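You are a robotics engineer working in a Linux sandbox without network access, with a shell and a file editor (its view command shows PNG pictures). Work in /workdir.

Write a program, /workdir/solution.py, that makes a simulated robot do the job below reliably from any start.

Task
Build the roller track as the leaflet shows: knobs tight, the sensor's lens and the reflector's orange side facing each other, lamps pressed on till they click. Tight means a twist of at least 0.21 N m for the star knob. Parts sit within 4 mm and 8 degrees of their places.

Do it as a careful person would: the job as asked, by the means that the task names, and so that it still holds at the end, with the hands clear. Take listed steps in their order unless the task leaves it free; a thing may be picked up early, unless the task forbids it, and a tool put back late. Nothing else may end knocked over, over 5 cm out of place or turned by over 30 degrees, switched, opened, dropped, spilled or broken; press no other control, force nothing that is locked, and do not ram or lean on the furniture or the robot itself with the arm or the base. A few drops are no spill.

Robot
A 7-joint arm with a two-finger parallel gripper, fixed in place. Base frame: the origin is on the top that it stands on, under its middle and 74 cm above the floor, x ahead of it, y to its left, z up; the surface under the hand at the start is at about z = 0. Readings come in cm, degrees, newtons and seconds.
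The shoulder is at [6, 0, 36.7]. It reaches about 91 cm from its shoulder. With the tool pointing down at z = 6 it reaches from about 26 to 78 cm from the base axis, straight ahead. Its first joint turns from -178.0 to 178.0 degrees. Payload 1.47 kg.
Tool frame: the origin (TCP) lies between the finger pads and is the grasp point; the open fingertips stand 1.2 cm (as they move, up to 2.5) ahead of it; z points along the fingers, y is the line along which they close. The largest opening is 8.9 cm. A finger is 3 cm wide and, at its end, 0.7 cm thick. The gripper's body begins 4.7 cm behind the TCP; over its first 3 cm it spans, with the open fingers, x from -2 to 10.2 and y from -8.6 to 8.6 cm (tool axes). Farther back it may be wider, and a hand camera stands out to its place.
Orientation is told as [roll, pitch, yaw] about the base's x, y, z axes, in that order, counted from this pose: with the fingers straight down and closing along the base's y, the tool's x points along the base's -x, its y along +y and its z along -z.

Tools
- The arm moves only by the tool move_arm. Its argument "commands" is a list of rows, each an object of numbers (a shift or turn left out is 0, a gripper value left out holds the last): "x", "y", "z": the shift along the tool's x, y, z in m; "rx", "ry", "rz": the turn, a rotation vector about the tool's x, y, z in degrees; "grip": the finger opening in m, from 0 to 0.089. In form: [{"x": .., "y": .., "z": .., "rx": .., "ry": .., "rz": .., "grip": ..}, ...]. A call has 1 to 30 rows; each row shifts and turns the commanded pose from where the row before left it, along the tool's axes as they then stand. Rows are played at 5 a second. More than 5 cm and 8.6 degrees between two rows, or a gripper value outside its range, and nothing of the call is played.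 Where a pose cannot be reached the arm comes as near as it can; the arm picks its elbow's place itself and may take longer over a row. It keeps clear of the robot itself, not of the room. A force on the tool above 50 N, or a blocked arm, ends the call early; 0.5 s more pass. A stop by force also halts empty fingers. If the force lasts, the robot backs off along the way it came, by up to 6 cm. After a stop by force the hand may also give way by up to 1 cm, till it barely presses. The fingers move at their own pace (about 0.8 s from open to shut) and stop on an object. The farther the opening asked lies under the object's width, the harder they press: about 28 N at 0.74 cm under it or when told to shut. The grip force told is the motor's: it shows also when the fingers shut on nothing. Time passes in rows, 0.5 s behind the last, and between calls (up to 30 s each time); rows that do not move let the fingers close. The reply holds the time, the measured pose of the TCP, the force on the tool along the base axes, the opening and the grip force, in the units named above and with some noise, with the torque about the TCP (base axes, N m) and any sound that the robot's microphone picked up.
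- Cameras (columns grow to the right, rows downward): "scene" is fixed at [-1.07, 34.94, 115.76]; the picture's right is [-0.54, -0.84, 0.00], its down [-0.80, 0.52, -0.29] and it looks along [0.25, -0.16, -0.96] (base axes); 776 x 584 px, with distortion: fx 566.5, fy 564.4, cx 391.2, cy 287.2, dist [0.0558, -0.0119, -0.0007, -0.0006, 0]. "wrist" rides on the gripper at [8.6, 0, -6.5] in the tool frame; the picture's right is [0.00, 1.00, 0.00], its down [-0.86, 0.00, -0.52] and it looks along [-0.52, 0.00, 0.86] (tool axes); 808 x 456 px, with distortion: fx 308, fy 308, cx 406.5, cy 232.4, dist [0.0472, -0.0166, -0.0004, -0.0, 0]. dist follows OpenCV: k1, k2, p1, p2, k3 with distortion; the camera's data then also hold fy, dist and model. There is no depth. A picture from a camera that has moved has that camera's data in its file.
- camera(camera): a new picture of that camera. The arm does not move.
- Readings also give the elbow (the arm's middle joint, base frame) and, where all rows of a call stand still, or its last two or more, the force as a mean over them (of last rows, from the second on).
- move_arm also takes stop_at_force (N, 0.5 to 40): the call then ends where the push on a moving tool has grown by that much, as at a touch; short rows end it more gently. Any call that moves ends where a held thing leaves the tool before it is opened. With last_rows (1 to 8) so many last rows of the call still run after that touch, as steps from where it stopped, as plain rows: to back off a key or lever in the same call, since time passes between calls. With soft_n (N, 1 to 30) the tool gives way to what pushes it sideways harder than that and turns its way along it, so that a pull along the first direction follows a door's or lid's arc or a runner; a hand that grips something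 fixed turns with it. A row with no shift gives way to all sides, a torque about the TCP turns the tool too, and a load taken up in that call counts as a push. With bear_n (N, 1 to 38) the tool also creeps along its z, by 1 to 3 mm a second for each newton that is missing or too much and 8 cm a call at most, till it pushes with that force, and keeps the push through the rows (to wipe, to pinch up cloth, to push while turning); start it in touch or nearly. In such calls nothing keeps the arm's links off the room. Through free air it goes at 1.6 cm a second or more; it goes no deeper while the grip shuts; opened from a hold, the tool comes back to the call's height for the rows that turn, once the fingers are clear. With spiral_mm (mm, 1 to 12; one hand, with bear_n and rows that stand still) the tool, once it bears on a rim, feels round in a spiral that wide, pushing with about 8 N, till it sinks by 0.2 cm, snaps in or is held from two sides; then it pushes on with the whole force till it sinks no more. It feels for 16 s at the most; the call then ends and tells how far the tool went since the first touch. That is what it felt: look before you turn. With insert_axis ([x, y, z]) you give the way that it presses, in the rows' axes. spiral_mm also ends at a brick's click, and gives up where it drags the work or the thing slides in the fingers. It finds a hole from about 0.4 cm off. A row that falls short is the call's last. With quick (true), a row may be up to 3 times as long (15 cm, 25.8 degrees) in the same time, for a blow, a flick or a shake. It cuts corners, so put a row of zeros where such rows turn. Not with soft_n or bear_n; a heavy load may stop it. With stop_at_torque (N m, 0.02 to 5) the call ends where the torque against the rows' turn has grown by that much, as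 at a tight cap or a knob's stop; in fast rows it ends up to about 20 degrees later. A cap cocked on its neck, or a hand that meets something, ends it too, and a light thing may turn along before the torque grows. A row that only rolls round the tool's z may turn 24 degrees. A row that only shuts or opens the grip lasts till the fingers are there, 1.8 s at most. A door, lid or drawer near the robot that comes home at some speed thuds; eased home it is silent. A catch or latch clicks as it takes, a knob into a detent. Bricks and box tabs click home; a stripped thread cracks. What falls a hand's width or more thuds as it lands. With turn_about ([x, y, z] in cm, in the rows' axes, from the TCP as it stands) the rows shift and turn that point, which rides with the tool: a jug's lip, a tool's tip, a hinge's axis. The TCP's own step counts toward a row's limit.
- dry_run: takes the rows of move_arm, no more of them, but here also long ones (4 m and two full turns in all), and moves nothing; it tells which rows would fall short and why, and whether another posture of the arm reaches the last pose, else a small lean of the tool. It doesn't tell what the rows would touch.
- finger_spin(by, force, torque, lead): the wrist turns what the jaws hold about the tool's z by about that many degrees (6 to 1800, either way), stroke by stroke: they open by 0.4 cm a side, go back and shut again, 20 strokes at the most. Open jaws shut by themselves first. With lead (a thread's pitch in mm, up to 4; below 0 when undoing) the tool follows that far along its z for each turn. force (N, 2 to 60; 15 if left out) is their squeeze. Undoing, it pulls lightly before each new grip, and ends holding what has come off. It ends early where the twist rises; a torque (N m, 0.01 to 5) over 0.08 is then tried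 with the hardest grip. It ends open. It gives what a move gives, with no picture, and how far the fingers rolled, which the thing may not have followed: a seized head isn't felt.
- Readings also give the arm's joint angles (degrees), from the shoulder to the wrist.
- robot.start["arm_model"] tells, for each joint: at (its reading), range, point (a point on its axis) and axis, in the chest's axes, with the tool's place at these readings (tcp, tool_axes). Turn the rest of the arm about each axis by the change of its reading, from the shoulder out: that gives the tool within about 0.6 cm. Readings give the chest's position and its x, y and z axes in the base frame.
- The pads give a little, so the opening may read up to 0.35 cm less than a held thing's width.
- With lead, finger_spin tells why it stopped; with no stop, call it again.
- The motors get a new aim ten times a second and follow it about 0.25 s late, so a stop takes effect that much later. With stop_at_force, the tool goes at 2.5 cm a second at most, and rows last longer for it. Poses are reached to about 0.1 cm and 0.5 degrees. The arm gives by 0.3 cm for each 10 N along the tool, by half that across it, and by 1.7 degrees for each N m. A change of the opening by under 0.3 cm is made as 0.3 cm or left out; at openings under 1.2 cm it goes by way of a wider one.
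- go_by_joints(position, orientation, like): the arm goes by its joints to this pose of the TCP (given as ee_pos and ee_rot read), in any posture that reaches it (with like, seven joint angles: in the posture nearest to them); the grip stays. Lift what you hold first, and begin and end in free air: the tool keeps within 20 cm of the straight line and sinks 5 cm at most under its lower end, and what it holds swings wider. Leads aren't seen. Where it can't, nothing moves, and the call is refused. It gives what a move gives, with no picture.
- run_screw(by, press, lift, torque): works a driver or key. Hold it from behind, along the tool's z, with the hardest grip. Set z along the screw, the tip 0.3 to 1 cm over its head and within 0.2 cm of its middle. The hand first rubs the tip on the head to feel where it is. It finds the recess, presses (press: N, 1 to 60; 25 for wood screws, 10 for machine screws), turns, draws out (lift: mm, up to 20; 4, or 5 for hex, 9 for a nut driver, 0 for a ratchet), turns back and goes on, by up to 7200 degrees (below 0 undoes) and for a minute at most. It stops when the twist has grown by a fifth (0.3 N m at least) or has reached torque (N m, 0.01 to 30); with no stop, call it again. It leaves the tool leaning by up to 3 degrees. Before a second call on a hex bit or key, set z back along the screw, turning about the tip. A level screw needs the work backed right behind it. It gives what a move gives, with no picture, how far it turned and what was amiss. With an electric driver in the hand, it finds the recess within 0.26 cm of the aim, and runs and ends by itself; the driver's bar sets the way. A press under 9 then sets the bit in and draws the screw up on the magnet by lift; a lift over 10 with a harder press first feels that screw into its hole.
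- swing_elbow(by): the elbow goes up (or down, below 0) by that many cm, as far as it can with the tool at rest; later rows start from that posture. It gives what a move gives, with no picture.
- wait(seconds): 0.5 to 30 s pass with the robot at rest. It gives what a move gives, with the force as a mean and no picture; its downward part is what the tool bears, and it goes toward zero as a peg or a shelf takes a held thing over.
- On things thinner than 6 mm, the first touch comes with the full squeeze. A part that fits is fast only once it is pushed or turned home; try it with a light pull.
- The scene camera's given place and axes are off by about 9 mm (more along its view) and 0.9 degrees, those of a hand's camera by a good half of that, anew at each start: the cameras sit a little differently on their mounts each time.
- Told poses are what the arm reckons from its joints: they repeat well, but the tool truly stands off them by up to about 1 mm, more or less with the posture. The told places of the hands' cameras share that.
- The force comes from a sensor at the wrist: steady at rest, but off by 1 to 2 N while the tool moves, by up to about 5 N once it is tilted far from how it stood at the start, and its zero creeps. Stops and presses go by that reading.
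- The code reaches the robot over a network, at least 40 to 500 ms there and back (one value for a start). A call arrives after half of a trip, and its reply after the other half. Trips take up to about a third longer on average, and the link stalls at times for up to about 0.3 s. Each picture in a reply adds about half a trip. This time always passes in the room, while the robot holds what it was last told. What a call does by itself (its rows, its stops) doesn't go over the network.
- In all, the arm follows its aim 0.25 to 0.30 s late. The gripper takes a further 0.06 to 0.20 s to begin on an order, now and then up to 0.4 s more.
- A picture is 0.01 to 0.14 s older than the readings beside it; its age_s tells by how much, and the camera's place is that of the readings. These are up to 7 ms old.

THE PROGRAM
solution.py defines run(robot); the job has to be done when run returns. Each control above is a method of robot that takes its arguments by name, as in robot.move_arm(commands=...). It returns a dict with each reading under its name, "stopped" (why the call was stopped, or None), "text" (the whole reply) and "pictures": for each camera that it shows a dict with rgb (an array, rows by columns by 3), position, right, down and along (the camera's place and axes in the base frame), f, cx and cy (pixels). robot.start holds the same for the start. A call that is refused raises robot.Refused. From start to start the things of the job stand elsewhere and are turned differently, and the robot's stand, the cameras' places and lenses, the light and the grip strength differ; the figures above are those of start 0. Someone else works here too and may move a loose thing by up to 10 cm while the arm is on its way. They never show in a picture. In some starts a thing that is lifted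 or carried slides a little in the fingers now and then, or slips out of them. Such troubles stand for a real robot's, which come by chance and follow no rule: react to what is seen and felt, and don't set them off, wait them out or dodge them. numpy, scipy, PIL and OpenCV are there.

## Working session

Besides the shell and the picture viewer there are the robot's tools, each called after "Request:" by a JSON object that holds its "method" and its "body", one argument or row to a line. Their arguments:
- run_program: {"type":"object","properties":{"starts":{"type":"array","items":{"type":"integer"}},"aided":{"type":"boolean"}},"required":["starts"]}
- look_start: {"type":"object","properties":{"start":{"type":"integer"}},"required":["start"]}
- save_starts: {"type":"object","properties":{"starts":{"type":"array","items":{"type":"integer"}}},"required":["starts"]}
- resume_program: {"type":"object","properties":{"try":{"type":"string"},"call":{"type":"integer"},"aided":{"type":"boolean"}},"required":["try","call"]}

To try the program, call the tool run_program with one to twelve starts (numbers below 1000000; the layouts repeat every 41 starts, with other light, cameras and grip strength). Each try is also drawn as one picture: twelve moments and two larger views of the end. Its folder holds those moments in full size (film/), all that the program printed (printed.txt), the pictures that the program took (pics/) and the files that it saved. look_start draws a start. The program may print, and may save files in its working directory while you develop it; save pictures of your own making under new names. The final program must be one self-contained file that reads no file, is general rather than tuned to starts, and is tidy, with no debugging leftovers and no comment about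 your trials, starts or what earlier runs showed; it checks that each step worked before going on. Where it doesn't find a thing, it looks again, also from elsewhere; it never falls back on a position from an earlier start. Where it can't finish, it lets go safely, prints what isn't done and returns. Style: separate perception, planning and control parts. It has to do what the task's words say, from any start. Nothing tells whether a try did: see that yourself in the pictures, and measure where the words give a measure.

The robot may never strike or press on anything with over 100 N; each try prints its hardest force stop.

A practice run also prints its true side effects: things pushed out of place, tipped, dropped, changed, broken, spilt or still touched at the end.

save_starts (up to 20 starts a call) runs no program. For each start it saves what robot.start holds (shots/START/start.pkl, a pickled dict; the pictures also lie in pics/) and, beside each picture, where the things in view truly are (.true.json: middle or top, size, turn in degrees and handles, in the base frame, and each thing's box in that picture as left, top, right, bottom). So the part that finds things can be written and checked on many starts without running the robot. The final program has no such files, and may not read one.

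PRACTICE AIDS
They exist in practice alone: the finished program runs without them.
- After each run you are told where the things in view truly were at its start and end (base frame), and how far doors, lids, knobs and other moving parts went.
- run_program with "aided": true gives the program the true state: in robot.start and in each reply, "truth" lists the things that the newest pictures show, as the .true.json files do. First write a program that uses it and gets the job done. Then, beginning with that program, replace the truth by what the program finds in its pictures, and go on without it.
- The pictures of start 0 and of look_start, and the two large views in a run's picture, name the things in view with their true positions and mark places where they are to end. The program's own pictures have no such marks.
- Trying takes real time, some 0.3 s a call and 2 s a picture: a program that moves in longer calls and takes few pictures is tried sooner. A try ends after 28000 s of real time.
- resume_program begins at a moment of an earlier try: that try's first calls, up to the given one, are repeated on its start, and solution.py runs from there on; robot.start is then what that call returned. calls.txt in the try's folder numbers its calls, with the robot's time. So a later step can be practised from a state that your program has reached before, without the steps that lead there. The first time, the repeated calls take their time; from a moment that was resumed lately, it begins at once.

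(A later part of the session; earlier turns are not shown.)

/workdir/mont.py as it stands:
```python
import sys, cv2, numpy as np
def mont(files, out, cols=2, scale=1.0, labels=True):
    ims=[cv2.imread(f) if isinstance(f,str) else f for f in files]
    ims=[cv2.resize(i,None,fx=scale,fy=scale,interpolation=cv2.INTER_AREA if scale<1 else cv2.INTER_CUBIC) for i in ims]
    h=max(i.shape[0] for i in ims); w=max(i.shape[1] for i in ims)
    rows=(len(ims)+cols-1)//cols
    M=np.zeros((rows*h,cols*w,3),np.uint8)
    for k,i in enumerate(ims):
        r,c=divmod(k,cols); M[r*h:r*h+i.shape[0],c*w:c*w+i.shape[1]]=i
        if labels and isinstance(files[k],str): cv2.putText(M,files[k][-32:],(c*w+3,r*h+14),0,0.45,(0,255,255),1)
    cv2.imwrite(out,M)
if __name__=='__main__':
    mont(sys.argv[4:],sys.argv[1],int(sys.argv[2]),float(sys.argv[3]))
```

```bash
cd /workdir && sed -n 108,158p src/i_grips.py; cat src/hooks.py 2>/dev/null || cat hooks.py; cat probes/fault.py; cat build.py
```

```text
def fingertips(axes):
    """Points of the shut fingers' ends, turned to some axes, and the middle of the lowest ones' underside."""
    tips = finger_skin(0.0, 0.5) @ axes.T
    lowest = tips[:, 2].min()
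    return tips[tips[:, 2] < lowest + 2.5], np.r_[tips[tips[:, 2] < lowest + 0.6, :2].mean(0), lowest]


def prods_from_behind(part, way):
    """Ways to hold the shut fingers just behind a part that is to be pushed in a direction."""
    solid = part.solid()
    foot, top = solid.bounds[0][:, 2].min(), solid.bounds[1][:, 2].max()
    reach = ((part.middle() - apply(part.pose, part.kind.points)) @ way).max()
    backs = np.arange(reach + 4, max(reach - 4, 0), -0.2)
    for yaw, tilt, roll in itertools.product(range(0, 360, 45), (0, -20, 20, -40, 40), (0, -20, 20)):
        axes = pointing(heading(way) + yaw, tilt, roll)
        tips, end = fingertips(axes)
        for raised, aside in itertools.product((0, 1), (0,) if yaw % 90 else (0, -0.7, 0.7, -1.4, 1.4)):
            origin = np.r_[part.middle()[:2], min(top - 0.9, foot + 2.4) if raised else foot + 0.4]
            origin += aside * np.cross(Z, way) - end
            gaps = solid.distance(origin - backs[:, None, None] * way + tips, 0.7).min(1)
            start, contact = backs[np.argmax(gaps < 0.5)] + 0.2, backs[np.argmax(gaps < -0.12)]
            if gaps.min() < -0.12 and start - contact < 2.5:
                cost = 2 * raised + abs(aside) + (0.5, 4, 0, 4)[yaw // 45 % 4] + (tilt / 22) ** 2 + (roll / 20) ** 2
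                yield Prod(pose(origin - start * way, axes), cost, start - contact, np.inf, False)


def prods_from_above(part, way):
    """Ways to set the shut fingertips on a lying part, to drag it along or to roll it by a short stroke."""
    kind, solid, heights = part.kind, part.solid(), np.arange(14, 0, -0.1)
    rolls = kind.round and abs(part.pose[:3, 2] @ way) < 0.7
    spots = (0, -5, 5) if kind.bar else (0,) if abs(part.pose[2, 2]) < 0.5 else ()
    for yaw, roll, at, back in itertools.product((0, 180), (0, -15, 15, -30, 30), spots, (1.1, 0.3) if rolls else (0,)):
        axes = pointing(heading(way) + yaw, 0, roll)
        tips, end = fingertips(axes)
        origin = (part.middle() + at * part.pose[:3, kind.size.argmax()] - back * way - end) * (1, 1, 0)
        gaps = solid.distance(origin + heights[:, None, None] * Z + tips, 0.7).min(1)
        cost = 1.5 + abs(at) / 4 + (roll / 20) ** 2 + rolls * (1.1 - back)
        yield Prod(pose(origin + heights[np.argmax(gaps < 0.5)] * Z, axes), cost, 0.5 + 3 * rolls,
                   2 * (back + 1.1) if rolls else np.inf, True)


def can_be_righted(kind, place, room):
    """Whether the hand can easily lean over the top end of a part that lies on its side."""
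    tool = pose(apply(place, kind.middle) + 1.5 * Z, pointing(heading(-place[:3, 2]), 45))
    return room.swept([tool], PALM_SKIN, 3.0)[0] > 2.5 and posture(tool)[1] < 5


class Site:
    """One end of a move: the poses that the part may have there, and the room about them."""

    def __init__(self, kind, places, costs, obstacles, failures, ways=None, lean=62):
"""dev logging: exec'd after the sources. Writes log.txt and state/*.pkl in the cwd."""
import os,pickle,time as _time,traceback as _tb
class _L: f=None;t=0;calls=0;pics=0;w=None;truth=None
def log(*a):
    if _L.f is None: _L.f=open('log.txt','w');os.makedirs('state',exist_ok=True)
    print(f'{_L.t:6.0f} #{_L.calls:<4}',*[np.round(x,2) if isinstance(x,(float,np.floating,np.ndarray)) else x for x in a],file=_L.f,flush=True)
def loc(p):
    return apply(inverse(_L.w.scene.frame),p) if _L.w and _L.w.scene else p
class Proxy:
    def __init__(s,r): s.r=r;s.start=r.start;s.Refused=r.Refused
    def __getattr__(s,n):
        def f(**k):
            try: rep=getattr(s.r,n)(**k)
            except s.r.Refused as e: log('   REFUSED',n,str(e)[:60],_L.w and _L.w.arm.joints.round(),np.round(k.get('like',0)),np.round(k.get('position',0)));raise
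            _L.calls+=1;_L.t=rep.get('t',_L.t)
            if n=='camera': _L.truth=rep.get('truth')
            if 'ee_pos' in rep:
                tx=rep['text'];h=re.findall(r'heard[^|\n]*',tx)
                if rep['stopped'] or h or n=='finger_spin' or 'bear_n' in k:
                    log('     ',n,{a:b for a,b in k.items() if a not in('commands','like','position','orientation','insert_axis')},loc(np.array(rep['ee_pos'])),'w',rep['width'],'F',rep['wrist_force'],str(rep['stopped'])[:90],h,re.findall(r'fingers rolled[^|]*\| strokes[^|]*',tx), tx[-200:].replace('\n',' ') if 'bear_n' in k else '')
            return rep
        return f
def _wrap(cls,name,before=None,after=None):
    o=getattr(cls,name)
    def f(self,*a,**k):
        if before: before(self,*a,**k)
        t=_time.process_time();r=o(self,*a,**k)
        if after: after(self,r,_time.process_time()-t,*a,**k)
        return r
    setattr(cls,name,f)
def dumpstate(tag,view=None):
    w=_L.w;sc=w.scene
    d=dict(tag=tag,call=_L.calls,mount=w.arm.camera.mount,grey=w.arm.camera.grey,seat=w.arm.seat,joints=w.arm.joints,opening=w.arm.opening,truth=_L.truth,fixed=[STEPS.index(s) for s in w.fixed])
    if view: d['view']=dict(told=view.told,tool=view.tool,opening=view.opening,focal=view.focal,middle=view.middle,bend=view.bend)
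    if sc: d.update(frame=sc.frame,furniture=sc.furniture.fields(),backdrop=sc.backdrop.fields(),rack=sc.rack,parts=[(p.kind.name,p.pose,p.score,p.step and STEPS.index(p.step)) for p in sc.parts],
        held=sc.parts.index(w.held) if w.held in sc.parts else None,grip=w.grip and tuple(w.grip),failures=w.planner.failures)
    pickle.dump(d,open(f'state/{_L.calls:04d}_{tag}.pkl','wb'))
def _lean(T): return int(round(angle_between(T[:3,2],-Z)))
def _mv(m): return 'None' if not m else f'SHOVE top={m.on_top} {m.part.kind.name} at {np.round(loc(m.part.middle()),1)} by {np.round(m.place[:3,3]-m.part.pose[:3,3],1)} lean {_lean(m.pick.tool)} cost {m.pick.cost:.1f}' if isinstance(m,Shove) else f"{m.part.kind.name} at {np.round(loc(m.part.middle()),1)} -> {m.step.name if m.step else np.round(loc(m.drop.place[:3,3]),0)} lean {_lean(m.pick.tool) if m.pick else '-'},{_lean(m.drop.tool)} cost {m.grip.cost:.1f},{m.pick.cost if m.pick else 0:.1f},{m.drop.cost:.1f} op {m.pick.opening if m.pick else 0:.1f},{m.drop.opening:.1f} ways {len(m.pick.loaded) if m.pick else 0}"
def _terr(kind,P):
    c=[np.array(t['centre']) for t in (_L.truth or []) if kind.name.split()[-1] in t['name']] if isinstance(_L.truth,list) else []
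    d=min((apply(P,kind.middle)-x for x in c),key=np.linalg.norm,default=None)
    return '' if d is None or np.linalg.norm(d)>3 else f'err {np.round(d,2)}'
_wrap(Worker,'__init__',after=lambda s,r,t,*a:setattr(_L,'w',s))
_wrap(Arm,'look',after=lambda s,r,t:dumpstate('look',r))
_wrap(Job,'advance',before=lambda s,st:(log('ADVANCE',st.name),dumpstate('advance')))
_wrap(Job,'recover',before=lambda s,e:(log('SETBACK',str(e),[(p.kind.name,np.round(loc(p.middle()),1)) for p in e.doubtful]),dumpstate('setback')))
_wrap(Job,'survey',before=lambda s:log('SURVEY'))
_wrap(Worker,'look_again',before=lambda s,parts,spot,*a,**k:log(' look_again',[p.kind.name for p in parts],loc(spot)))
_wrap(Worker,'approach',before=lambda s,m:log(' MOVE',_mv(m)))
_wrap(Worker,'grasp',after=lambda s,r,t,m:log('  grasped w',s.arm.opening))
_wrap(Worker,'set_down',before=lambda s:log(' set_down'))
_wrap(Worker,'lower',after=lambda s,r,t,tool:log('  lowered, above',r))
_wrap(Planner,'next_move',after=lambda s,r,t,st:(t>5 or not r) and log(' planned',bool(r),'cpu',t))
_wrap(Scene,'search',before=lambda s,*a,**k:setattr(s,'_old',list(s.parts)),after=lambda s,r,t,v,*a,**k:log('  search',len(v),'views cpu',t,[(p.kind.name,np.round(loc(p.middle()),1).tolist(),round(float(p.pose[2,2]),2),round(float(p.score),2))+(() if p.front_known else ('front?',)) for p in s.parts if p not in s._old],'MISSING' if any(map(s.missing,KINDS)) else '',[k.name for k in KINDS if s.missing(k)]))
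_wrap(Scene,'displaced',after=lambda s,r,t,v:r and log('  DISPLACED',[p.step.name for p in r]))
def _rf(s,r,t,p,v):
    if sys._getframe(2).f_code.co_name in('approach','leave','grasp') or r[1]<.3: log('  refit',sys._getframe(2).f_code.co_name,p.kind.name,'score',r[1],'moved',np.array(apart(p.pose@pose(p.kind.middle),r[0]@pose(p.kind.middle))),_terr(p.kind,r[0]))
_wrap(Scene,'refitted',after=_rf)
def _hp(s,r,t,p,g,v):
    d=difference(pose(),inverse(r[0])@g.tool);pt=apply(inverse(r[0]),g.point)-apply(inverse(g.tool),g.point)
    log('  held score',r[1],'shift',pt,'turn',np.degrees(d[3:]),_terr(p.kind,v.tool@inverse(r[0])))
_wrap(Scene,'held_pose',after=_hp)
_wrap(Scene,'frame_near',after=lambda s,r,t,st,v,h:log('  frame',(r@st.place)[:3,3]-(s.frame@st.place)[:3,3],np.degrees(difference(s.frame,r)[3:])))
_run=run
def run(robot):
    np.set_printoptions(precision=2,suppress=True,linewidth=250)
    log('start')
    try: _run(Proxy(robot))
    except Exception: log(_tb.format_exc());raise
    log('END frame',_L.w.scene.frame[:3,3],heading(_L.w.scene.frame[:3,0]))

_START=int(os.getcwd().rsplit('start',1)[1]) if 'start' in os.getcwd() else -1
_lu=Worker.line_up
def _line_up(s,move):
    tool=_lu(s,move)
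    if move.step and move.step.kind is END_STOP and not getattr(s,'_f',0) and _START in (2,7,-1):
        s._f=1;by=s.scene.frame[:3,0]*(0.5 if _START==2 else -0.5);log('  FAULT injected',by)
        tool=shifted(tool,by);s.arm.follow([shifted(s.arm.aim,by)],0.6)
    return tool
Worker.line_up=_line_up
import glob,sys
s=''.join(open(f).read() for f in sorted(glob.glob('/workdir/src/*.py')))
if 'dev' in sys.argv: s+='\nimport sys\n'+open('/workdir/hooks.py').read()+''.join(open(f).read() for f in sys.argv[2:])
open('/workdir/solution.py','w').write(s)
```

```bash
cd /workdir && cat src/e_finding.py
```

```text
# ======================================================================================
# Perception: finding the frame, the holders and the parts
# ======================================================================================

CELL = 0.5
SURE, LIKELY, DOUBTFUL = 0.6, 0.46, 0.3


class Plot:
    """A level grid on which the evidence of several views is gathered."""

    def __init__(self, centre, half_x, half_y):
        self.centre = centre
        self.cells = np.stack(np.meshgrid(np.arange(-half_x, half_x, CELL), np.arange(-half_y, half_y, CELL), [0.0],
                                          indexing='ij'), -1)[:, :, 0]

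    def points(self, height):
        return apply(self.centre, self.cells + height * Z)

    def evidence(self, views, paint, height):
        """For each cell, the share of the views that show the paint there at this height."""
        points, seen, shown = self.points(height), 0.3, 0.0
        for view in views:
            weight, like = view.testimony(points, paint)
            seen, shown = seen + weight, shown + weight * like
        return shown / seen

    def best_matches(self, evidence, template, size, count, apart_by):
        """Flat poses where a template, a function of |x| and |y|, agrees best with the evidence."""
        steps = np.arange(-size, size + CELL / 2, CELL)
        offsets = np.stack(np.meshgrid(steps, steps, indexing='ij'), -1)
        yaws = np.arange(0, 180, 3.0)
        scores = []
        for yaw in yaws:
            kernel = template(*np.abs(np.moveaxis(offsets @ spin(2, yaw)[:2, :2], -1, 0))).astype(np.float32)
            scores.append(cv2.filter2D(evidence.astype(np.float32), -1, kernel / kernel[kernel > 0].sum(),
                                       borderType=cv2.BORDER_CONSTANT))
        best, turn, matches = np.max(scores, 0), np.argmax(scores, 0), []
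        for _ in range(count):
            cell = np.unravel_index(best.argmax(), best.shape)
            place = flat_pose(*self.cells[cell][:2], yaws[turn[cell]])
            matches.append((best[cell], self.centre @ place))
            best[(np.abs(apply(inverse(place), self.cells)[..., :2]) < apart_by).all(-1)] = -np.inf
        return matches


def spot_frame(views):
    """Roughly where the frame's two blue bars are, its x pointing away from the robot, and how sure that is."""
    plot = Plot(pose((30, 0, 0)), 55, 75)
    points, seen, blue = plot.points(5.5), 0.3, 0.0
    for view in views:
        pixels = view.project(points)
        seen, blue = seen + view.shows(pixels), blue + view.shows(pixels) * view.likeness(BLUE, pixels)
    score, frame = plot.best_matches(np.sqrt(blue / seen), lambda x, y: np.where(
        (np.abs(x - 9.6) < 1.8) & (y < 20.5), 1, -0.4 * ((np.abs(x - 9.6) < 5) & (y < 24))), 28, 1, 1)[0]
    return (frame if frame[:3, 0] @ frame[:3, 3] > 0 else frame @ turned(2, 180)), score


def bar_template(half_x, half_y, rim=1.0):
    return lambda x, y: np.where((x < half_x) & (y < half_y), 1, -0.6 * ((x < half_x + rim) & (y < half_y + rim)))


def nearest_views(views, point, count):
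    """The views that show a point best."""
    def merit(view):
        hidden = view.depth is not None and not view.reaches(point)[0]
        return length(point - view.eye) * (2.0 if hidden else 1)
    return sorted((view for view in views if view.shows(view.project(point), 10)), key=merit)[:count]


FLAT = stiffness_of((3, 3, 0.02), (0.05, 0.05, 15))


def find_leaflet(frame, views):
    """The leaflet stands beyond the lamp's side: it is where the warm paper ends at its borders."""
    border = [(y, z) for y in (-1, 1) for z in np.linspace(-0.9, 0.9, 12)]
    border = np.array(border + [(y, z) for z, y in border])
    sheet = pose(LEAFLET.centre[0], LEAFLET.axes[0])
    places = np.array([frame @ flat_pose(x, y, yaw)
                       for x in range(13, 31) for y in range(-12, 13) for yaw in range(-24, 25, 3)])
    views, score = nearest_views(views[::-1], apply(frame, (29, 0, 13)), 6), 0.0
    for sign in (1, -1):
        probes = apply(sheet, np.c_[np.zeros(len(border)), border * (LEAFLET.half[0, 1:] - 0.9 * sign)])
        points = places[:, None, :3, 3] + probes @ np.swapaxes(places[:, :3, :3], 1, 2)
        for view in views:
            pixels = view.project(points)
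            score = score + sign * ((view.likeness(PAPER, pixels) - 0.5) * view.shows(pixels)).sum(1)
    return fit(LEAFLET[:1], places[np.argmax(score)], views, FRAME.at(frame), FLAT, (8, 5, 3), gap=8.0)[0]


def find_holder(shape, half_x, half_y, wood, plot, views, others, telltale=None):
    """The pose of the rack or the board, from the evidence of wood; what stands on its plate tells the way round."""
    place = plot.best_matches(wood, bar_template(half_x, half_y, 2.5), half_x + 8, 1, 1)[0][1]
    views = nearest_views(views, place[:3, 3], 4)
    place = max((fit(shape, place @ turned(2, turn), views, others, FLAT, (12, 8, 5, 3, 2), gap=6.0) for turn in (0, 180)),
                key=lambda found: found[1])[0]
    ways = [fit(shape, place @ flat_pose(shift, 0, turn), views, others, FLAT, (6, 4, 3, 2), gap=6.0)
            for turn in (0, 180) for shift in (0, -2.1, 2.1, -4.2, 4.2)]

    def merit(way, score):
        score += fit(shape[1:], way, views, others, FLAT / 0.1 ** 2, (3, 2), gap=3.0)[1]
        return score + (agreement(telltale, np.array(rack_places(telltale, way)), views)[1].max() / 2 if telltale else 0)

    return max(ways, key=lambda way: merit(*way))[0]


def agreement(kind, places, views, thinning=1):
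    """For each pose of a part: how much its paints speak for it, and the share of them that is seen."""
    gain, total = np.zeros(len(places)), np.full(len(places), 1e-6)
    turns = np.swapaxes(places[:, :3, :3], 1, 2)
    for paint in np.unique(kind.paints):
        cue = {WHITE: BRIGHT, METAL: SHINY}.get(paint, paint)
        if cue in kind.cues or (cue < METAL and not kind.bar):
            chosen = np.nonzero(kind.paints == paint)[0][::thinning]
            points, normals = places[:, None, :3, 3] + kind.points[chosen] @ turns, kind.normals[chosen] @ turns
            for view in views:
                frontal = dot(normals, unit(view.eye - points))
                near_side = np.nonzero(frontal > 0)
                if len(near_side[0]):
                    weight, like = view.testimony(points[near_side], cue)
                    if cue == BRIGHT:
                        shaded = 0.6 * view.likeness(WHITE, view.project(points[near_side]))
                        like = np.where(normals[near_side][:, 2] > 0.7, 0.3 + 1.2 * like, shaded)
                    weight = weight * frontal[near_side]
                    gain += np.bincount(near_side[0], weight * (like - 0.45), len(places))
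                    total += np.bincount(near_side[0], weight, len(places))
    return gain, gain / total + 0.45


def clues(kind, plot, views, known):
    """Spots where the paints suggest a part of this kind, as flat poses, the likeliest first."""
    heights = kind.bar[2] if kind.bar else (1.4, 2.8) if kind.round else (1.0, 2.4, 6.4, 7.6)
    ranked = []
    for cue in kind.cues:
        found, kept = [], []
        for height in heights:
            free = known.distance(plot.points(height), 1.0)
            evidence = plot.evidence(views, cue, height) * (free > 0.4)
            if kind.bar:
                matches = plot.best_matches(evidence - (free < -0.05), bar_template(*kind.bar[:2], 0.6), kind.bar[1] + 1.5,
                                            kind.count + 8, (2.5, 1.3 * kind.bar[1]))
            else:
                spots = ndimage.gaussian_filter(evidence, 1.8) - 0.8 * ndimage.gaussian_filter(evidence, 5)
                peaks = np.argwhere((spots == ndimage.maximum_filter(spots, 5)) & (spots > 0.05))
                matches = [(2 * spots[i, j], plot.centre @ pose(plot.cells[i, j])) for i, j in peaks]
            found += [(strength, shifted(place, height * Z)) for strength, place in matches if strength > 0.12]
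        for _, place in sorted(found, key=lambda clue: -clue[0])[:60]:
            if all(apart(place, other)[0] > 1.8 for other in kept):
                kept.append(place)
        ranked += enumerate(kept)
    return [place for _, place in sorted(ranked, key=lambda clue: clue[0])]


def resting_guesses(kind, clue, views, known):
    """Poses in which a part may rest level at a clue: the best shift of each rest and turn."""
    spot, groups = clue[:3, 3], []
    below = spot[2] + 0.5 - known.cast(spot + 0.5 * Z, -Z[None])[0][0]
    steps = np.arange(-1.2, 1.3, 0.6)
    shifts = [(x, y, 0) for x in steps for y in ([0] if kind.bar else steps)]
    for rest in kind.rests:
        if kind.bar:
            turns, hub = (0,) if kind.round else (0, 180), np.zeros(3)
            floors = {0.0, max(0.0, spot[2] - apply(rest, kind.middle)[2])}
        else:
            turns = (0,) if kind.round and abs(rest[2, 2]) > 0.99 else range(0, 360, 20)
            floors, hub = {0.0, round(max(below, 0.0), 1)}, apply(rest, kind.middle if kind.round else 6.4 * Z) * (1, 1, 0)
        for floor, turn in itertools.product(floors, turns):
            base = pose(spot * (1, 1, 0) + floor * Z, clue[:3, :3] @ spin(2, turn))
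            groups.append([base @ shifted(rest, shift - hub) for shift in shifts])
    groups = np.array(groups)
    gains = agreement(kind, groups.reshape(-1, 4, 4), views, 3)[0].reshape(groups.shape[:2])
    return groups[np.arange(len(groups)), gains.argmax(1)]


def tumbled_guesses(kind, clue, views, known):
    """Poses in any attitude at a clue, bred in separate families from random ones by how well they suit the views."""
    chance, families, brood, extent = np.random.default_rng(0), 12, 90, kind.size.max()
    count, thinning = families * brood, len(kind.points) // 100 + 1
    turns = Rotation.from_quat(chance.normal(size=(count, 4)))
    if kind.bar:
        rolls = np.c_[chance.normal(0, 12, count), chance.uniform(0, 360, count), 180 * chance.integers(2, size=count)]
        turns = Rotation.from_matrix(clue[:3, :3] @ spin(0, rolls[:, 0]) @ spin(2, rolls[:, 2]) @ spin(1, rolls[:, 1])
                                     @ kind.rests[0][:3, :3])
    middles = clue[:3, 3] + chance.normal(0, 0.5 + extent / 20, (count, 3))
    for spread in (1.0, 0.7, 0.5, 0.35, 0.25, 0.15, 0.1, 0.0):
        places = np.tile(np.eye(4), (count, 1, 1))
        places[:, :3, :3], places[:, :3, 3] = turns.as_matrix(), middles - turns.apply(kind.middle)
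        points = places[:, None, :3, 3] + kind.points[::3 * thinning] @ np.swapaxes(places[:, :3, :3], 1, 2)
        sunk = np.maximum(-np.minimum(known.distance(points, 0.1), points[..., 2]), 0).sum(1)
        merit = agreement(kind, places, views, thinning)[0] - 3 * sunk
        best = merit.reshape(families, brood).argmax(1) + brood * np.arange(families)
        parents, noise = np.repeat(best, brood), spread * chance.normal(size=(count, 6)) * chance.random((count, 1)) * 2
        noise[::brood] = 0
        middles = middles[parents] + noise[:, :3] * (0.4 + extent / 25)
        turns = turns[parents] * Rotation.from_rotvec(noise[:, 3:] * np.minimum(2.4 / np.sqrt(kind.size @ (1 - np.eye(3)) ** 2), 0.5) / 2)
    return places[best]


def upright_about_axis(kind, place):
    """The like pose of a round part whose x points up as far as it can."""
    if not kind.round or abs(place[2, 2]) > 0.95:
        return place
    return place @ turned(2, heading(place[2, :2]))


def loose(kind, place):
    return stiffness_of(1.5, (20, 20, 0.1 if kind.round else 20), place[:3, :3])


def judged(kind, place, views, known, stiffness, reaches=(6, 4, 3, 2, 2)):
    """A part's pose fitted to the views, and how well they bear it out (0 to 1)."""
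    place, edges = fit(kind.shape, place, views, known, stiffness, reaches, 4.0 if kind.bar else 2.5, kind.middle)
    paints = agreement(kind, place[None], views)[1][0]
    sunk = max(-kind.foot(place), (kind.depths - known.distance(apply(place, kind.core), 2.0)).max())
    return place, edges * ramp(paints, 0.15, 0.6) * ramp(sunk, 1.1, 0.5)


def settled(kind, place, score, views, known):
    """The level pose in place of a fitted one, if the views bear that out as well."""
    ups = [rest[2, :3] for rest in kind.rests]
    if kind.round and abs(place[2, 2]) < 0.7:
        ups = [unit(place[2, :3] * (1, 1, 0))]
    up = place[:3, :3] @ min(ups, key=lambda own: angle_between(own, place[2, :3]))
    middle = apply(place, kind.middle)
    level = pose(middle, aligning(up, Z) @ place[:3, :3]) @ pose(-kind.middle)
    floors = np.array([0.0, RAIL_PLATE, RACK_FLOOR, RACK_AXLE - 1.25, BOARD_TOP])
    lift = min(floors - kind.foot(level), key=lambda rise: abs(rise) - 0.1 * (rise == -kind.foot(level)))
    if angle_between(up, Z) < 12 and abs(lift) < 0.35:
        level, level_score = judged(kind, shifted(level, lift * Z), views, known, FLAT, (3, 2, 2))
        if level_score > score - 0.05:
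            return upright_about_axis(kind, level), level_score
    return upright_about_axis(kind, place), score


def slid_to_its_ends(kind, place, views, known):
    """A long part's pose, shifted lengthwise to where its ends are seen best."""
    axis, shifts = place[:3, kind.size.argmax()], np.arange(-3.6, 3.7, 0.2)
    merit = -0.02 * np.abs(shifts)
    for view in views:
        contour = Contour(kind.shape.at(place), view, known, 2.0)
        weight = contour.border * np.abs(unit(contour.slope) @ axis) ** 2
        for i, shift in enumerate(shifts):
            contour.pixels = view.project(contour.points + shift * axis)
            offsets, quality = contour.search(2)
            merit[i] += (weight * quality * ramp(np.abs(offsets), 2.0, 0.7)).sum()
    return shifted(place, shifts[merit.argmax()] * axis)


def recognise(kind, clue, views, known, guesses):
    """The best pose of a part at a clue, and its score."""
    views = nearest_views(views, clue[:3, 3], 5)
    if not views:
        return clue, 0.0
    places = guesses(kind, clue, views, known)
    gains, shares = agreement(kind, places, views, 3)
    tried, fits = [], []
    for i in np.argsort(-gains):
        place = places[i]
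        fresh = all(apart(place, other)[1] > (5 if kind.bar else 35) or abs(place[2, 3] - other[2, 3]) > 1 for other in tried)
        if shares[i] > 0.25 and len(tried) < (9 if kind is RAIL else 4) and fresh:
            tried.append(place)
            fits.append(judged(kind, place, views, known, loose(kind, place)))
    place, score = max(fits, key=lambda found: found[1], default=(clue, 0.0))
    if kind.bar and score > 0.1:
        slid = slid_to_its_ends(kind, place, views, known)
        place, score = max((place, score), judged(kind, slid, views, known, loose(kind, slid), (3, 2, 2)),
                           key=lambda found: found[1])
    return settled(kind, place, score, views, known) if score > 0.2 else (place, score)


def confirm(kind, hint, views, known):
    """The pose of a part that is expected at a hint, and its score."""
    views = nearest_views(views, apply(hint, kind.middle), 5)
    if not views or agreement(kind, hint[None], views)[1][0] < 0.25:
        return hint, 0.0
    place, score = judged(kind, hint, views, known, loose(kind, hint), (5, 3, 2, 2))
    return settled(kind, place, score, views, known) if score > 0.2 else (place, score)


def is_free(kind, place, known):
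    """Whether a pose is not taken by the known things; the underside may well touch them."""
    return np.mean(known.distance(apply(place, kind.points[kind.normals @ place[2, :3] > -0.5]), 0.5) < 0.1) < 0.3


def find_parts(kind, wanted, plot, views, known, hints, guesses, credible):
    """Up to so many credible poses of parts of a kind that the views show beside the known things, with their scores."""
    sure, unsure = [], []

    def best():
        found, taken = list(sure), known
        for place, score in sorted(unsure, key=lambda candidate: -candidate[1]):
            if len(found) < wanted and is_free(kind, place, taken):
                found.append((place, score))
                taken = taken + kind.shape.at(place)
        return found

    def attempts():
        for hint in hints:
            if is_free(kind, hint, known):
                yield confirm(kind, hint, views, known)
        for rank, clue in enumerate(clues(kind, plot, views, known)[:2 * wanted + 40]):
            if rank > 2 * wanted + 10 and sum(score > LIKELY for _, score in best()) == wanted:
                break
            if known.distance(clue[None, :3, 3])[0] > 0:
                yield recognise(kind, clue, views, known, guesses)

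    for place, score in attempts():
        if credible(kind, place, score) and is_free(kind, place, known):
            (sure if score > SURE else unsure).append((place, score))
            known = known + kind.shape.at(place) if score > SURE else known
        if len(sure) == wanted:
            break
    return best()


def rack_places(kind, rack):
    """Where the rack can hold parts of a kind."""
    if kind is END_STOP:
        return [rack @ pose((RACK_STOP, 0, RACK_FLOOR + 3.5))]
    return [rack @ pose((x, 0, RACK_AXLE), LYING) for x in RACK_SLOTS if kind in (STEEL_ROLLER, BRAKE_ROLLER)]
```

```bash
cd /workdir && cat src/h_routes.py; cat dev.py
```

```text
# ======================================================================================
# Planning: free room, and routes through it
# ======================================================================================

PALM_SKIN = PALM.skin(1.6)[0]
NO_POINTS = np.zeros((0, 3))


@functools.lru_cache(maxsize=None)
def finger_skin(opening, spacing):
    fingers = finger_shapes(opening)
    pads = np.abs(fingers.centre[:, 2] - hand_tip(opening)) < 3
    return np.r_[fingers[pads].skin(spacing)[0], fingers[~pads].skin(2 * spacing)[0]]


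def along(path, shift=0.8):
    """All poses on the straight ways from each pose of a path to the next."""
    return path[:1] + [step for before, after in zip(path, path[1:]) for step in between(before, after, shift)]


class Room:
    """The free room between the table and the obstacles on it."""

    def __init__(self, obstacles):
        self.obstacles = obstacles

    def gaps(self, points, limit=2.0):
        return np.minimum(self.obstacles.distance(points, limit), points[..., 2] + 0.25)

    def swept(self, poses, points, limit=2.0):
        """For each pose, the least gap left by points that ride on it."""
        poses = np.array(poses)
        return self.gaps(poses[:, None, :3, 3] + points @ np.swapaxes(poses[:, :3, :3], 1, 2), limit).min(1)

    def hand_gap(self, poses, opening):
        """The least gap of the fingers; the palm has to keep farther off."""
        gap = self.swept(poses, finger_skin(round(opening, 1), 0.5), 1.0).min()
        return gap if gap < 0 else min(gap, self.swept(poses[::2] + poses[-1:], PALM_SKIN).min() - 0.7)

    def limb_gaps(self, joints):
        elbow, wrist = limbs(joints)[:2]
        balls = [wrist + share * (elbow - wrist) for share in np.linspace(0, 1, 6)] + [carried(joints, -25 * Z[None])[:, 0]]
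        return self.gaps(np.stack(balls, 1), 12.0).min(1) - 6.5

    def leeway(self, joints, opening, load):
        """For each posture: the least gap to the things about, and to the arm itself."""
        own = np.minimum(trunk_gap(joints), trunk_gap(joints, load, 1.0) if len(load) else np.inf)
        points = carried(joints, np.r_[finger_skin(round(opening, 1), 1.2), PALM_SKIN[::3], load])
        return np.minimum(self.gaps(points, 3.0).min(1), self.limb_gaps(joints)), own

    def route(self, start, goal, opening, load=NO_POINTS, shunned=()):
        """Postures that lead from start to goal on straight joint lines, as low as is safe; None if none are found."""
        ends = np.array([start, goal])
        end_gaps, end_own = self.leeway(ends, opening, load)

        def free(joints):
            """Near its ends a route may be tighter than elsewhere. A laden arm keeps off singular postures."""
            gaps, own = self.leeway(joints, opening, load)
            away = length(limbs(joints)[2][:, None] - limbs(ends)[2])
            turned_away = np.abs(joints[:, None] - ends).max(2)
            good = ((gaps >= np.minimum(2.5, (end_gaps - 0.4 + 0.15 * away).min(1)))
                    & (own >= np.minimum(3.5, (end_own - 0.4 + 0.02 * turned_away).min(1))))
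            fine = possible(joints) & (nimbleness(joints) > 0.1 if len(load) else True)
            for other in shunned:
                fine &= np.abs(joints - other).max(1) > 15
            return good & (fine | (turned_away.min(1) < 15))

        def passable(a, b):
            line = np.linspace(a, b, int(np.abs(a - b).max() / 2) + 2)
            return free(line[::-5]).all() and free(line).all()

        if passable(start, goal):
            return [goal]
        above = waypoints(start, goal)
        route = shortest_route(np.r_[ends, above[possible(above) & free(above)]], passable)
        detour = None if route else grown_route(start, goal, passable, np.random.default_rng(len(shunned)))
        return shortest_route(np.array([start, goal] + detour[1:-1]), passable) if detour else route


def shortest_route(nodes, passable):
    """The cheapest chain of postures from the first of some to the second, or None."""
    lengths, checked = leg_lengths(nodes), functools.lru_cache(None)(lambda i, j: passable(nodes[i], nodes[j]))
    while True:
        before, path = dijkstra(lengths, indices=0, return_predecessors=True)[1], [1]
        while path[0] > 0:
            path.insert(0, before[path[0]])
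        if path[0] < 0:
            return None
        blocked = next((leg for leg in zip(path, path[1:]) if not checked(*sorted(leg))), None)
        if blocked is None:
            return list(nodes[path[1:]])
        lengths[blocked] = lengths[blocked[::-1]] = np.inf


def grown_route(start, goal, passable, chance):
    """A chain of postures found by growing a tree from each end toward random postures, or None."""
    trees = ([[start]], [[goal]])
    for i in range(3000):
        side = i % 2
        aim = start + chance.random(7) * (goal - start) + chance.normal(0, 20 + i / 80, 7)
        chain = min(trees[side], key=lambda chain: length(chain[-1] - aim))
        new = chain[-1] + unit(aim - chain[-1]) * chance.uniform(10, 50)
        tcp = limbs(new)[2]
        if possible(new) and tcp[2] < 60 and tcp[0] > -25 and passable(chain[-1], new):
            trees[side].append(chain + [new])
            other = min(trees[1 - side], key=lambda chain: length(chain[-1] - new))
            if passable(new, other[-1]):
                return (chain + [new] + other[::-1])[::-1 if side else 1]
    return None


def leg_lengths(nodes):
    """The cost of going from each posture to each other: the tool's way, the joints' turn and a stop."""
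    tcp, middle = limbs(nodes)[2], limbs((nodes[:, None] + nodes) / 2)[2]
    way = length(middle - tcp)
    return way + way.T + np.abs(nodes[:, None] - nodes).max(2) / 8 + 6


def waypoints(start, goal):
    """Postures above the ends of a route, drawn in or let out, and between them."""
    found = []
    for joints, height, pull in itertools.product((start, goal), (14, 20, 27, 36), (0, 0.6)):
        tool = tool_at(joints)
        out = tool[:3, 3] * (1, 1, 0)
        near = posture(shifted(tool, Z * max(3, height - tool[2, 3]) + pull * (44 * unit(out) - out)), joints)[0]
        found.append(joints if near is None else near)
    found = np.array(found)
    return np.r_[found, (found[:8] + found[8:]) / 2]


def hops(start, goal, bend):
    """Splits a joint line so that no hop bends off the straight way by more than bend cm, or twice as many degrees."""
    first, middle, last = (tool_at(joints) for joints in (start, (start + goal) / 2, goal))
    far, turn = apart(middle, nudged(first, difference(first, last) / 2))
    if far < bend and turn < 2 * bend and np.abs(goal - start).max() < 150:
        return [goal]
    return hops(start, (start + goal) / 2, bend) + hops((start + goal) / 2, goal, bend)


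def survey_postures(frame, turn=0):
    """Postures from which the hand's camera sees the whole bench; toward the mast the hand stays back and looks round."""
    found = []
    for azimuth, far in zip((100, 80, 60, 42, 22, 8, -10, -28, -45, -62, -80, -100), itertools.cycle((False, True))):
        yaw = heading(frame[:3, 0]) + azimuth + turn
        tools = (pose(spin(2, yaw - back) @ X * (56 if far else 40) + 38 * Z, pointing(yaw, 28 if far else 16))
                 for back in range(0, 70, 5))
        found += itertools.islice((joints for joints, effort in map(posture, tools) if effort < 1.3), 1)
    return found


def calibration_postures(frame):
    """Postures over the frame that differ by a roll of the last joint alone."""
    spot = apply(frame, (4, 0, 25))
    joints = posture(pose(spot, pointing(heading(spot - SHOULDER))))[0]
    return [np.r_[joints[:6], roll] for roll in (-135, -45, 45, 135)]


def viewing_postures(spot, seat, room, start, turn=0):
    """Postures from which the hand's camera sees a spot from above and from all sides that it can."""
    outward, found = heading(spot - SHOULDER) + turn, []
    sides = [[(outward + side + more, tilt) for more, tilt in ((0, 0), (-25, 0), (25, 0), (0, 12))] for side in (-80, 0, 80)]
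    above = [(outward + more, tilt) for tilt in (31, 18) for more in (0, -50, 50)]
    behind = [(outward + more, tilt) for tilt in (58, 48) for more in (0, -30, 30)]
    for choices in [above, *sides, behind]:
        for distance, (yaw, tilt) in itertools.product((25, 32, 40), choices):
            axes = pointing(yaw, tilt)
            tool = pose(spot - axes @ (seat[:3, 3] + seat[:3, 2] * distance), axes)
            if room.swept([tool], np.r_[finger_skin(WIDE, 1.2), PALM_SKIN], 4.0)[0] > 3.5:
                joints, effort = posture(tool, found[-1] if found else start)
                if effort < 12 and room.limb_gaps(joints[None])[0] > 3:
                    found.append(joints)
                    break
    return found
"""dev helpers: from dev import * gives all of src"""
import glob as _g, pickle, json, sys, os, time
for _f in sorted(_g.glob('/workdir/src/*.py')):
    exec(compile(open(_f).read(),_f,'exec'),globals())
from mont import mont
np.set_printoptions(precision=2,suppress=True,linewidth=170)
def loadpic(f):
    c=json.load(open(f.replace('.png','.json')));c['rgb']=cv2.imread(f)[:,:,::-1];return c
def draw(view,solids,im=None,s=1,gain=1.6,blockers=None,col=(0,255,0),sp=2.0):
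    if im is None:
        im=cv2.convertScaleAbs(np.ascontiguousarray(view.rgb[:,:,::-1]),alpha=gain); im=cv2.resize(im,None,fx=s,fy=s,interpolation=cv2.INTER_CUBIC)
    for so in solids:
        c=Contour(so,view,blockers,sp)
        for u in c.pixels:
            x,y=int(round((u[0]+.5)*s-.5)),int(round((u[1]+.5)*s-.5))
            im[max(y,0):y+1+(s>1),max(x,0):x+1+(s>1)]=col
    return im
def cropat(view,im,P,s,r):
    u=view.project(np.array(P,float))*s;M=np.array([[1,0,r-round(u[0])],[0,1,r-round(u[1])]],float)
    return cv2.warpAffine(im,M,(2*r,2*r))
def loadsurvey(f):
    s=pickle.load(open(f,'rb'));cam=Camera();views=[]
    for v in s['views']:
        p=dict(v['pic']);p['rgb']=cv2.imdecode(np.frombuffer(p['rgb'],np.uint8),1)
        w=View(p,cam,opening=v['opening']);w.tool=w.told@inverse(s['seat']);w.tag=v['tag'];views.append(w)
    cam.balance([w.rgb for w in views]);return cam,views
def ortho(views,F,z=0,xr=(-50,50),yr=(-75,75),res=.2):
    xs=np.arange(xr[1],xr[0],-res);ys=np.arange(yr[1],yr[0],-res)
    P=apply(F,np.stack(np.meshgrid(xs,ys,[z],indexing='ij'),-1)[:,:,0]);acc=np.zeros(P.shape);best=np.full(P.shape[:2],1e9)
    for v in views:
        u=v.project(P);d=np.linalg.norm(P-v.eye,axis=-1);ok=v.shows(u)&((u[...,1]<290)|(abs(u[...,0]-404)<110));d[~ok]=1e9
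        m=d<best;acc[m]=sample(v.image(),u)[m];best=np.minimum(best,d)
    return np.ascontiguousarray(np.clip(acc[:,:,::-1]*140,0,255).astype(np.uint8))
NS=(1,3,4,5,6,8,9,12,19,22,26,28)
def survey(n):
    d=pickle.load(open(f'/workdir/data/s{n}.pkl','rb'));cam=Camera();cam.mount,cam.grey,cam.calibrated=d['mount'],d['grey'],True;views=[]
    for w in d['views']:
        v=View(dict(rgb=cv2.imdecode(np.frombuffer(w['rgb'],np.uint8),1),right=X,down=Y,along=Z,position=X,f=w['focal'][0],fy=w['focal'][1],cx=w['middle'][0],cy=w['middle'][1],dist=w['bend']),cam,w['tool'],w['opening'])
        v.told,v.slack=w['told'],w['slack'];v.update();views.append(v)
    return d['frame'],views
def truths(n):
    out={}
    for f in _g.glob(f'/workdir/shots/{n}/pics/*.true.json'):
        for t in json.load(open(f))['things']: out[(t['name'],tuple(t['centre']))]=t
    return list(out.values())
KN={k.name:k for k in KINDS}
def loadstate(run,call=None,tag='*'):
    fs=sorted(_g.glob(f'/workdir/runs/{run}/state/*_{tag}.pkl'));f=[x for x in fs if call is None or int(os.path.basename(x)[:4])<=call][-1]
    d=pickle.load(open(f,'rb'));sc=None
    if 'frame' in d:
        sc=Scene(d['frame']);sc.furniture=Solid(*d['furniture']);sc.backdrop=Solid(*d['backdrop']);sc.rack=d['rack']
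        for a,P,s,st in d['parts']:
            p=Part(KN[a],P,s);p.step=None if st is None else STEPS[st];p.front_known=True;sc.parts.append(p)
        d['held']=None if d['held'] is None else sc.parts[d['held']];d['grip']=d['grip'] and Grip(*d['grip'])
    return d,sc
def loadviews(run,c0,c1):
    """views taken at calls c0..c1"""
    fs=sorted(_g.glob(f'/workdir/runs/{run}/state/*_look.pkl'));out=[];cam=Camera();cam.calibrated=True
    last=pickle.load(open(fs[-1],'rb'));cam.mount=last['mount'];cam.grey=last['grey']
    for i,f in enumerate(fs):
        if c0<=int(os.path.basename(f)[:4])<=c1:
            d=pickle.load(open(f,'rb'));v=View(loadpic(sorted(_g.glob(f'/workdir/runs/{run}/pics/*_wrist.png'),key=lambda n:int(os.path.basename(n).split('_')[0]))[i+2]),cam,d['view']['tool'],d['view']['opening']);v.told=d['view']['told'];v.update();v.call=d['call'];v.truth=d['truth'];out.append(v)
    return out
def savescene(sc,n):
    pickle.dump(dict(frame=sc.frame,furniture=sc.furniture.fields(),backdrop=sc.backdrop.fields(),rack=sc.rack,held=None,grip=None,parts=[(p.kind.name,p.pose,p.score,p.step and STEPS.index(p.step)) for p in sc.parts]),open(f'/workdir/v/scene{n}.pkl','wb'))
def loadscene(n):
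    d=pickle.load(open(f'/workdir/v/scene{n}.pkl','rb'));sc=Scene(d['frame']);sc.furniture=Solid(*d['furniture']);sc.backdrop=Solid(*d['backdrop']);sc.rack=d['rack']
    for a,P,s,st in d['parts']:
        p=Part(KN[a],P,s);p.step=None if st is None else STEPS[st];p.front_known=True;sc.parts.append(p)
    return sc
PAL={BLUE:(200,80,20),CYAN:(220,170,40),YELLOW:(20,190,230),ORANGE:(20,120,240),RED:(30,30,210),GREEN:(50,160,40),WOOD:(100,160,210),PAPER:(230,240,245),BLACK:(50,50,50),WHITE:(250,250,250),METAL:(170,170,170),PLAIN:(120,120,120)}
def render(solid,eye,at,size=(500,400),f=700):
    eye,at=np.array(eye,float),np.array(at,float);z=unit(at-eye);x=unit(np.cross(z,Z+1e-3*X));y=np.cross(z,x)
    u,v=np.meshgrid(np.arange(size[0])-size[0]/2,np.arange(size[1])-size[1]/2);rays=unit(u[...,None]*x+v[...,None]*y+f*z).reshape(-1,3)
    im=np.zeros((len(rays),3))
    for i in range(0,len(rays),20000):
        d,p,n=solid.cast(eye,rays[i:i+20000]);c=np.array([PAL[k] for k in solid.paint])[p]*(.65+.35*(n@unit(np.array([.3,.5,.8]))))[:,None];c[p<0]=(200,205,200);im[i:i+20000]=c
    return im.reshape(size[1],size[0],3).astype(np.uint8)
```

```bash
cd /workdir && grep -l "slipped" runs/*/log.txt | while read f; do echo "== $f"; grep -B6 -A8 "slipped" $f | cut -c1-210 | head -24; done; cat v/o1 v/o2 | cut -c1-200 | tail -32 | grep -E "^(12|14|16|18|2[0-9]) "
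```

```text
== runs/020_start8/log.txt
   271 #140    refit leave steel roller score 0.67 moved [0.15 0.35] err [-0.02 -0.1  -0.01]
   271 #140  ADVANCE roller 6
   271 #140   MOVE steel roller at [-23.2  41.1   1.2] -> roller 6 lean 0,0 cost 0.3,0.2,0.5 op 4.3,3.2 ways 2
   277 #144    refit approach steel roller score 0.43 moved [0.08 0.1 ] err [0.05 0.01 0.05]
   283 #146    grasped w 2.44
   285 #147        move_arm {'stop_at_force': 15} [-23.11  41.05   5.68] w 0.0 F [0.2, 0.1, 0.4] stopped in row 5: the held thing left the tool; the commanded pose is now the measured one [] [] 
   285 #147  SETBACK the steel roller slipped out of the fingers []
   290 #149   look_again ['steel roller'] [-23.11  41.05   2.  ]
   306 #161    search 5 views cpu 0.82 [('steel roller', [-23.6, 40.8, 1.2], 0.0, 0.8)]  []
   306 #161  ADVANCE roller 6
   306 #161   MOVE steel roller at [-23.6  40.8   1.2] -> roller 6 lean 0,0 cost 0.3,0.2,0.5 op 4.3,3.2 ways 2
   313 #165    refit approach steel roller score 0.38 moved [0.03 0.1 ] err [0.03 0.01 0.05]
   320 #167    grasped w 2.44
   327 #171    held score 0.83 shift [ 0.02 -0.03 -0.01] turn [ 0.    0.31 -0.  ] err [-0.06 -0.03  0.07]
   327 #171    frame [-0.04 -0.09  0.01] [-0.02 -0.02 -0.01]
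--
   461 #237    refit leave end stop score 0.92 moved [0.09 0.12] err [-0.04 -0.07  0.01]
   461 #237  ADVANCE far guide rail
   461 #237   MOVE guide rail at [  0.8 -25.1   1.2] -> far guide rail lean 12,12 cost 5.6,3.4,1.5 op 1.4,1.5 ways 2
   466 #240    refit approach guide rail score 0.94 moved [0.04 0.16] err [ 0.07 -0.04 -0.02]
   472 #242    grasped w 0.27
   474 #243        move_arm {'stop_at_force': 15} [ 12.76 -22.75   7.38] w 0.0 F [-0.3, 0.0, -0.3] stopped in row 7: the held thing left the tool; the commanded pose is now the measured one [] [] 
   474 #243  SETBACK the guide rail slipped out of the fingers []
   479 #245   look_again ['guide rail'] [ 12.76 -22.75   1.99]
== runs/027_start0/log.txt
   405 #221    refit leave brake roller score 0.85 moved [0.05 0.22] err [ 0.05  0.06 -0.01]
   405 #221  ADVANCE end stop
   405 #221   MOVE end stop at [28.  35.2  4.3] -> end stop lean 12,12 cost 0.0,1.1,0.4 op 2.2,2.2 ways 2
   413 #226    refit approach end stop score 0.88 moved [0.3  2.15] err [ 0.21  0.01 -0.01]
   419 #228    grasped w 0.4
   422 #229        move_arm {'stop_at_force': 15} [27.97 34.88 14.04] w 0.0 F [0.3, 0.7, 0.0] stopped in row 12: the held thing left the tool; the commanded pose is now the measured on [] [] 
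   422 #229  SETBACK the end stop slipped out of the fingers []
   425 #231   look_again ['end stop'] [27.97 34.88  2.  ]
   436 #240    search 3 views cpu 0.31 [('end stop', [28.1, 34.5, 4.3], 1.0, 0.8)]  []
   436 #240  ADVANCE end stop
   436 #240   MOVE end stop at [28.1 34.5  4.3] -> end stop lean 12,12 cost 0.0,1.1,0.4 op 2.2,2.2 ways 2
   442 #244    refit approach end stop score 0.91 moved [0.1  1.03] err [ 0.13 -0.01 -0.01]
   448 #246    grasped w 0.4
   459 #252    held score 0.45 shift [ 0.02 -0.   -0.  ] turn [-0.02 -0.77  0.35] err [-0.   -0.11 -0.04]
   459 #252    frame [ 0.   -0.06 -0.02] [-0.04 -0.02 -0.02]
== runs/027_start9/log.txt
   180 #97     refit leave steel roller score 0.73 moved [0.1  0.21] err [0.03 0.05 0.02]
   180 #97   ADVANCE roller 2
   180 #97    MOVE steel roller at [-11.3  36.2   2.4] -> roller 2 lean 10,0 cost 0.3,1.1,0.5 op 3.2,3.2 ways 2
   184 #100    refit approach steel roller score 0.59 moved [0.05 0.28] err [ 0.04  0.09 -0.  ]
   190 #102    grasped w 2.47
   193 #103        move_arm {'stop_at_force': 15} [-11.68  36.09  10.23] w 0.0 F [0.0, -0.3, 0.2] stopped in row 11: the held thing left the tool; the commanded pose is now the measured on [] [] 
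   193 #103  SETBACK the steel roller slipped out of the fingers []
   196 #105   look_again ['steel roller'] [-11.68  36.09   1.97]
   212 #117    search 5 views cpu 0.33 [('steel roller', [-11.4, 36.1, 2.4], -0.0, 0.73)]  []
   212 #117  ADVANCE roller 2
   212 #117   MOVE steel roller at [-11.4  36.1   2.4] -> roller 2 lean 0,0 cost 0.3,1.1,0.5 op 3.2,3.2 ways 2
   219 #121    refit approach steel roller score 0.59 moved [0.01 0.16] err [ 0.06  0.07 -0.  ]
   225 #123    grasped w 2.47
   232 #127    held score 0.75 shift [ 0.04 -0.01 -0.12] turn [-0.    0.11 -0.16] err [ 0.06 -0.01  0.1 ]
   232 #127    frame [-0.   -0.08  0.01] [-0.   -0.01  0.02]
== runs/031_start6/log.txt
   162 #81     refit leave steel roller score 0.79 moved [0.04 0.26] err [-0.14 -0.    0.01]
   162 #81   ADVANCE roller 2
   162 #81    MOVE steel roller at [-1.4 37.6  2.4] -> roller 2 lean 10,2 cost 0.3,1.1,0.5 op 3.2,3.2 ways 2
   165 #84     refit approach steel roller score 0.6 moved [0.06 0.31] err [-0.12  0.01 -0.01]
   171 #86     grasped w 2.47
   178 #88         go_by_joints {} [ 0.04 13.73 16.09] w 0.0 F [0.2, -0.4, 0.3] the held thing left the tool; the commanded pose is now the measured one [] [] 
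   178 #88   SETBACK the steel roller slipped out of the fingers []
   179 #89    look_again ['steel roller'] [ 0.04 13.73  1.99]
   182 #91      REFUSED go_by_joints it found no way there; nothing moved [  3.  -9.  36. 160. -25.   0.  43.] [-38. -19.  69. 172. -57. -29.  48.] [30. 25. 17.]
   184 #92      REFUSED go_by_joints it found no way there; nothing moved [-15. -19.  40. 166. -84. -22.  71.] [-38. -19.  69. 172. -57. -29.  48.] [30. 25. 17.]
   184 #92      REFUSED go_by_joints it found no way there; nothing moved [-15. -19.  40. 166. -84. -22.  71.] [-38. -19.  69. 172. -57. -29.  48.] [30. 25. 17.]
   184 #92      REFUSED go_by_joints it found no way there; nothing moved [-15. -19.  40. 166. -84. -22.  71.] [-38. -19.  69. 172. -57. -29.  48.] [30. 25. 17.]
   184 #92      REFUSED go_by_joints it found no way there; nothing moved [-15. -19.  40. 166. -84. -22.  71.] [-38. -19.  69. 172. -57. -29.  48.] [30. 25. 17.]
   198 #103    search 4 views cpu 0.32 [('steel roller', [0.1, 13.1, 5.3], 0.0, 0.78)]  []
   198 #103  ADVANCE roller 2
--
   576 #305    refit leave star knob score 0.65 moved [0.12 0.29] err [-0.03  0.22 -0.01]
   576 #305  ADVANCE star knob 1
   576 #305   MOVE star knob at [  6.  -22.2   1.5] -> [-18.  30.  -0.] lean 50,40 cost 0.7,6.0,3.4 op 4.8,4.8 ways 2
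   582 #309    refit approach star knob score 0.75 moved [0.11 0.25] err [-0.    0.17 -0.02]
   588 #311    grasped w 2.93
   601 #317        go_by_joints {} [-17.34  31.6   13.05] w 0.0 F [0.0, 0.2, 0.4] the held thing left the tool; the commanded pose is now the measured one [] [] 
   601 #317  SETBACK the star knob slipped out of the fingers []
   602 #318   look_again ['star knob'] [-17.34  31.6    1.99]
21 red _park[0,0 c0] brak>8[26,25 c9 flip] star_park[44,50 c15] gree_park[40,50 c11] 25 moves 21s
23 stee>2[2,2 c4 7s] guid>l[0,0 c8 flip] star_park[51,40 c14] refl_park[0,0 c1] refl>r[50,40 c11] 27 moves 29s
25 refl_park[0,0 c1] 25 moves 19s
```

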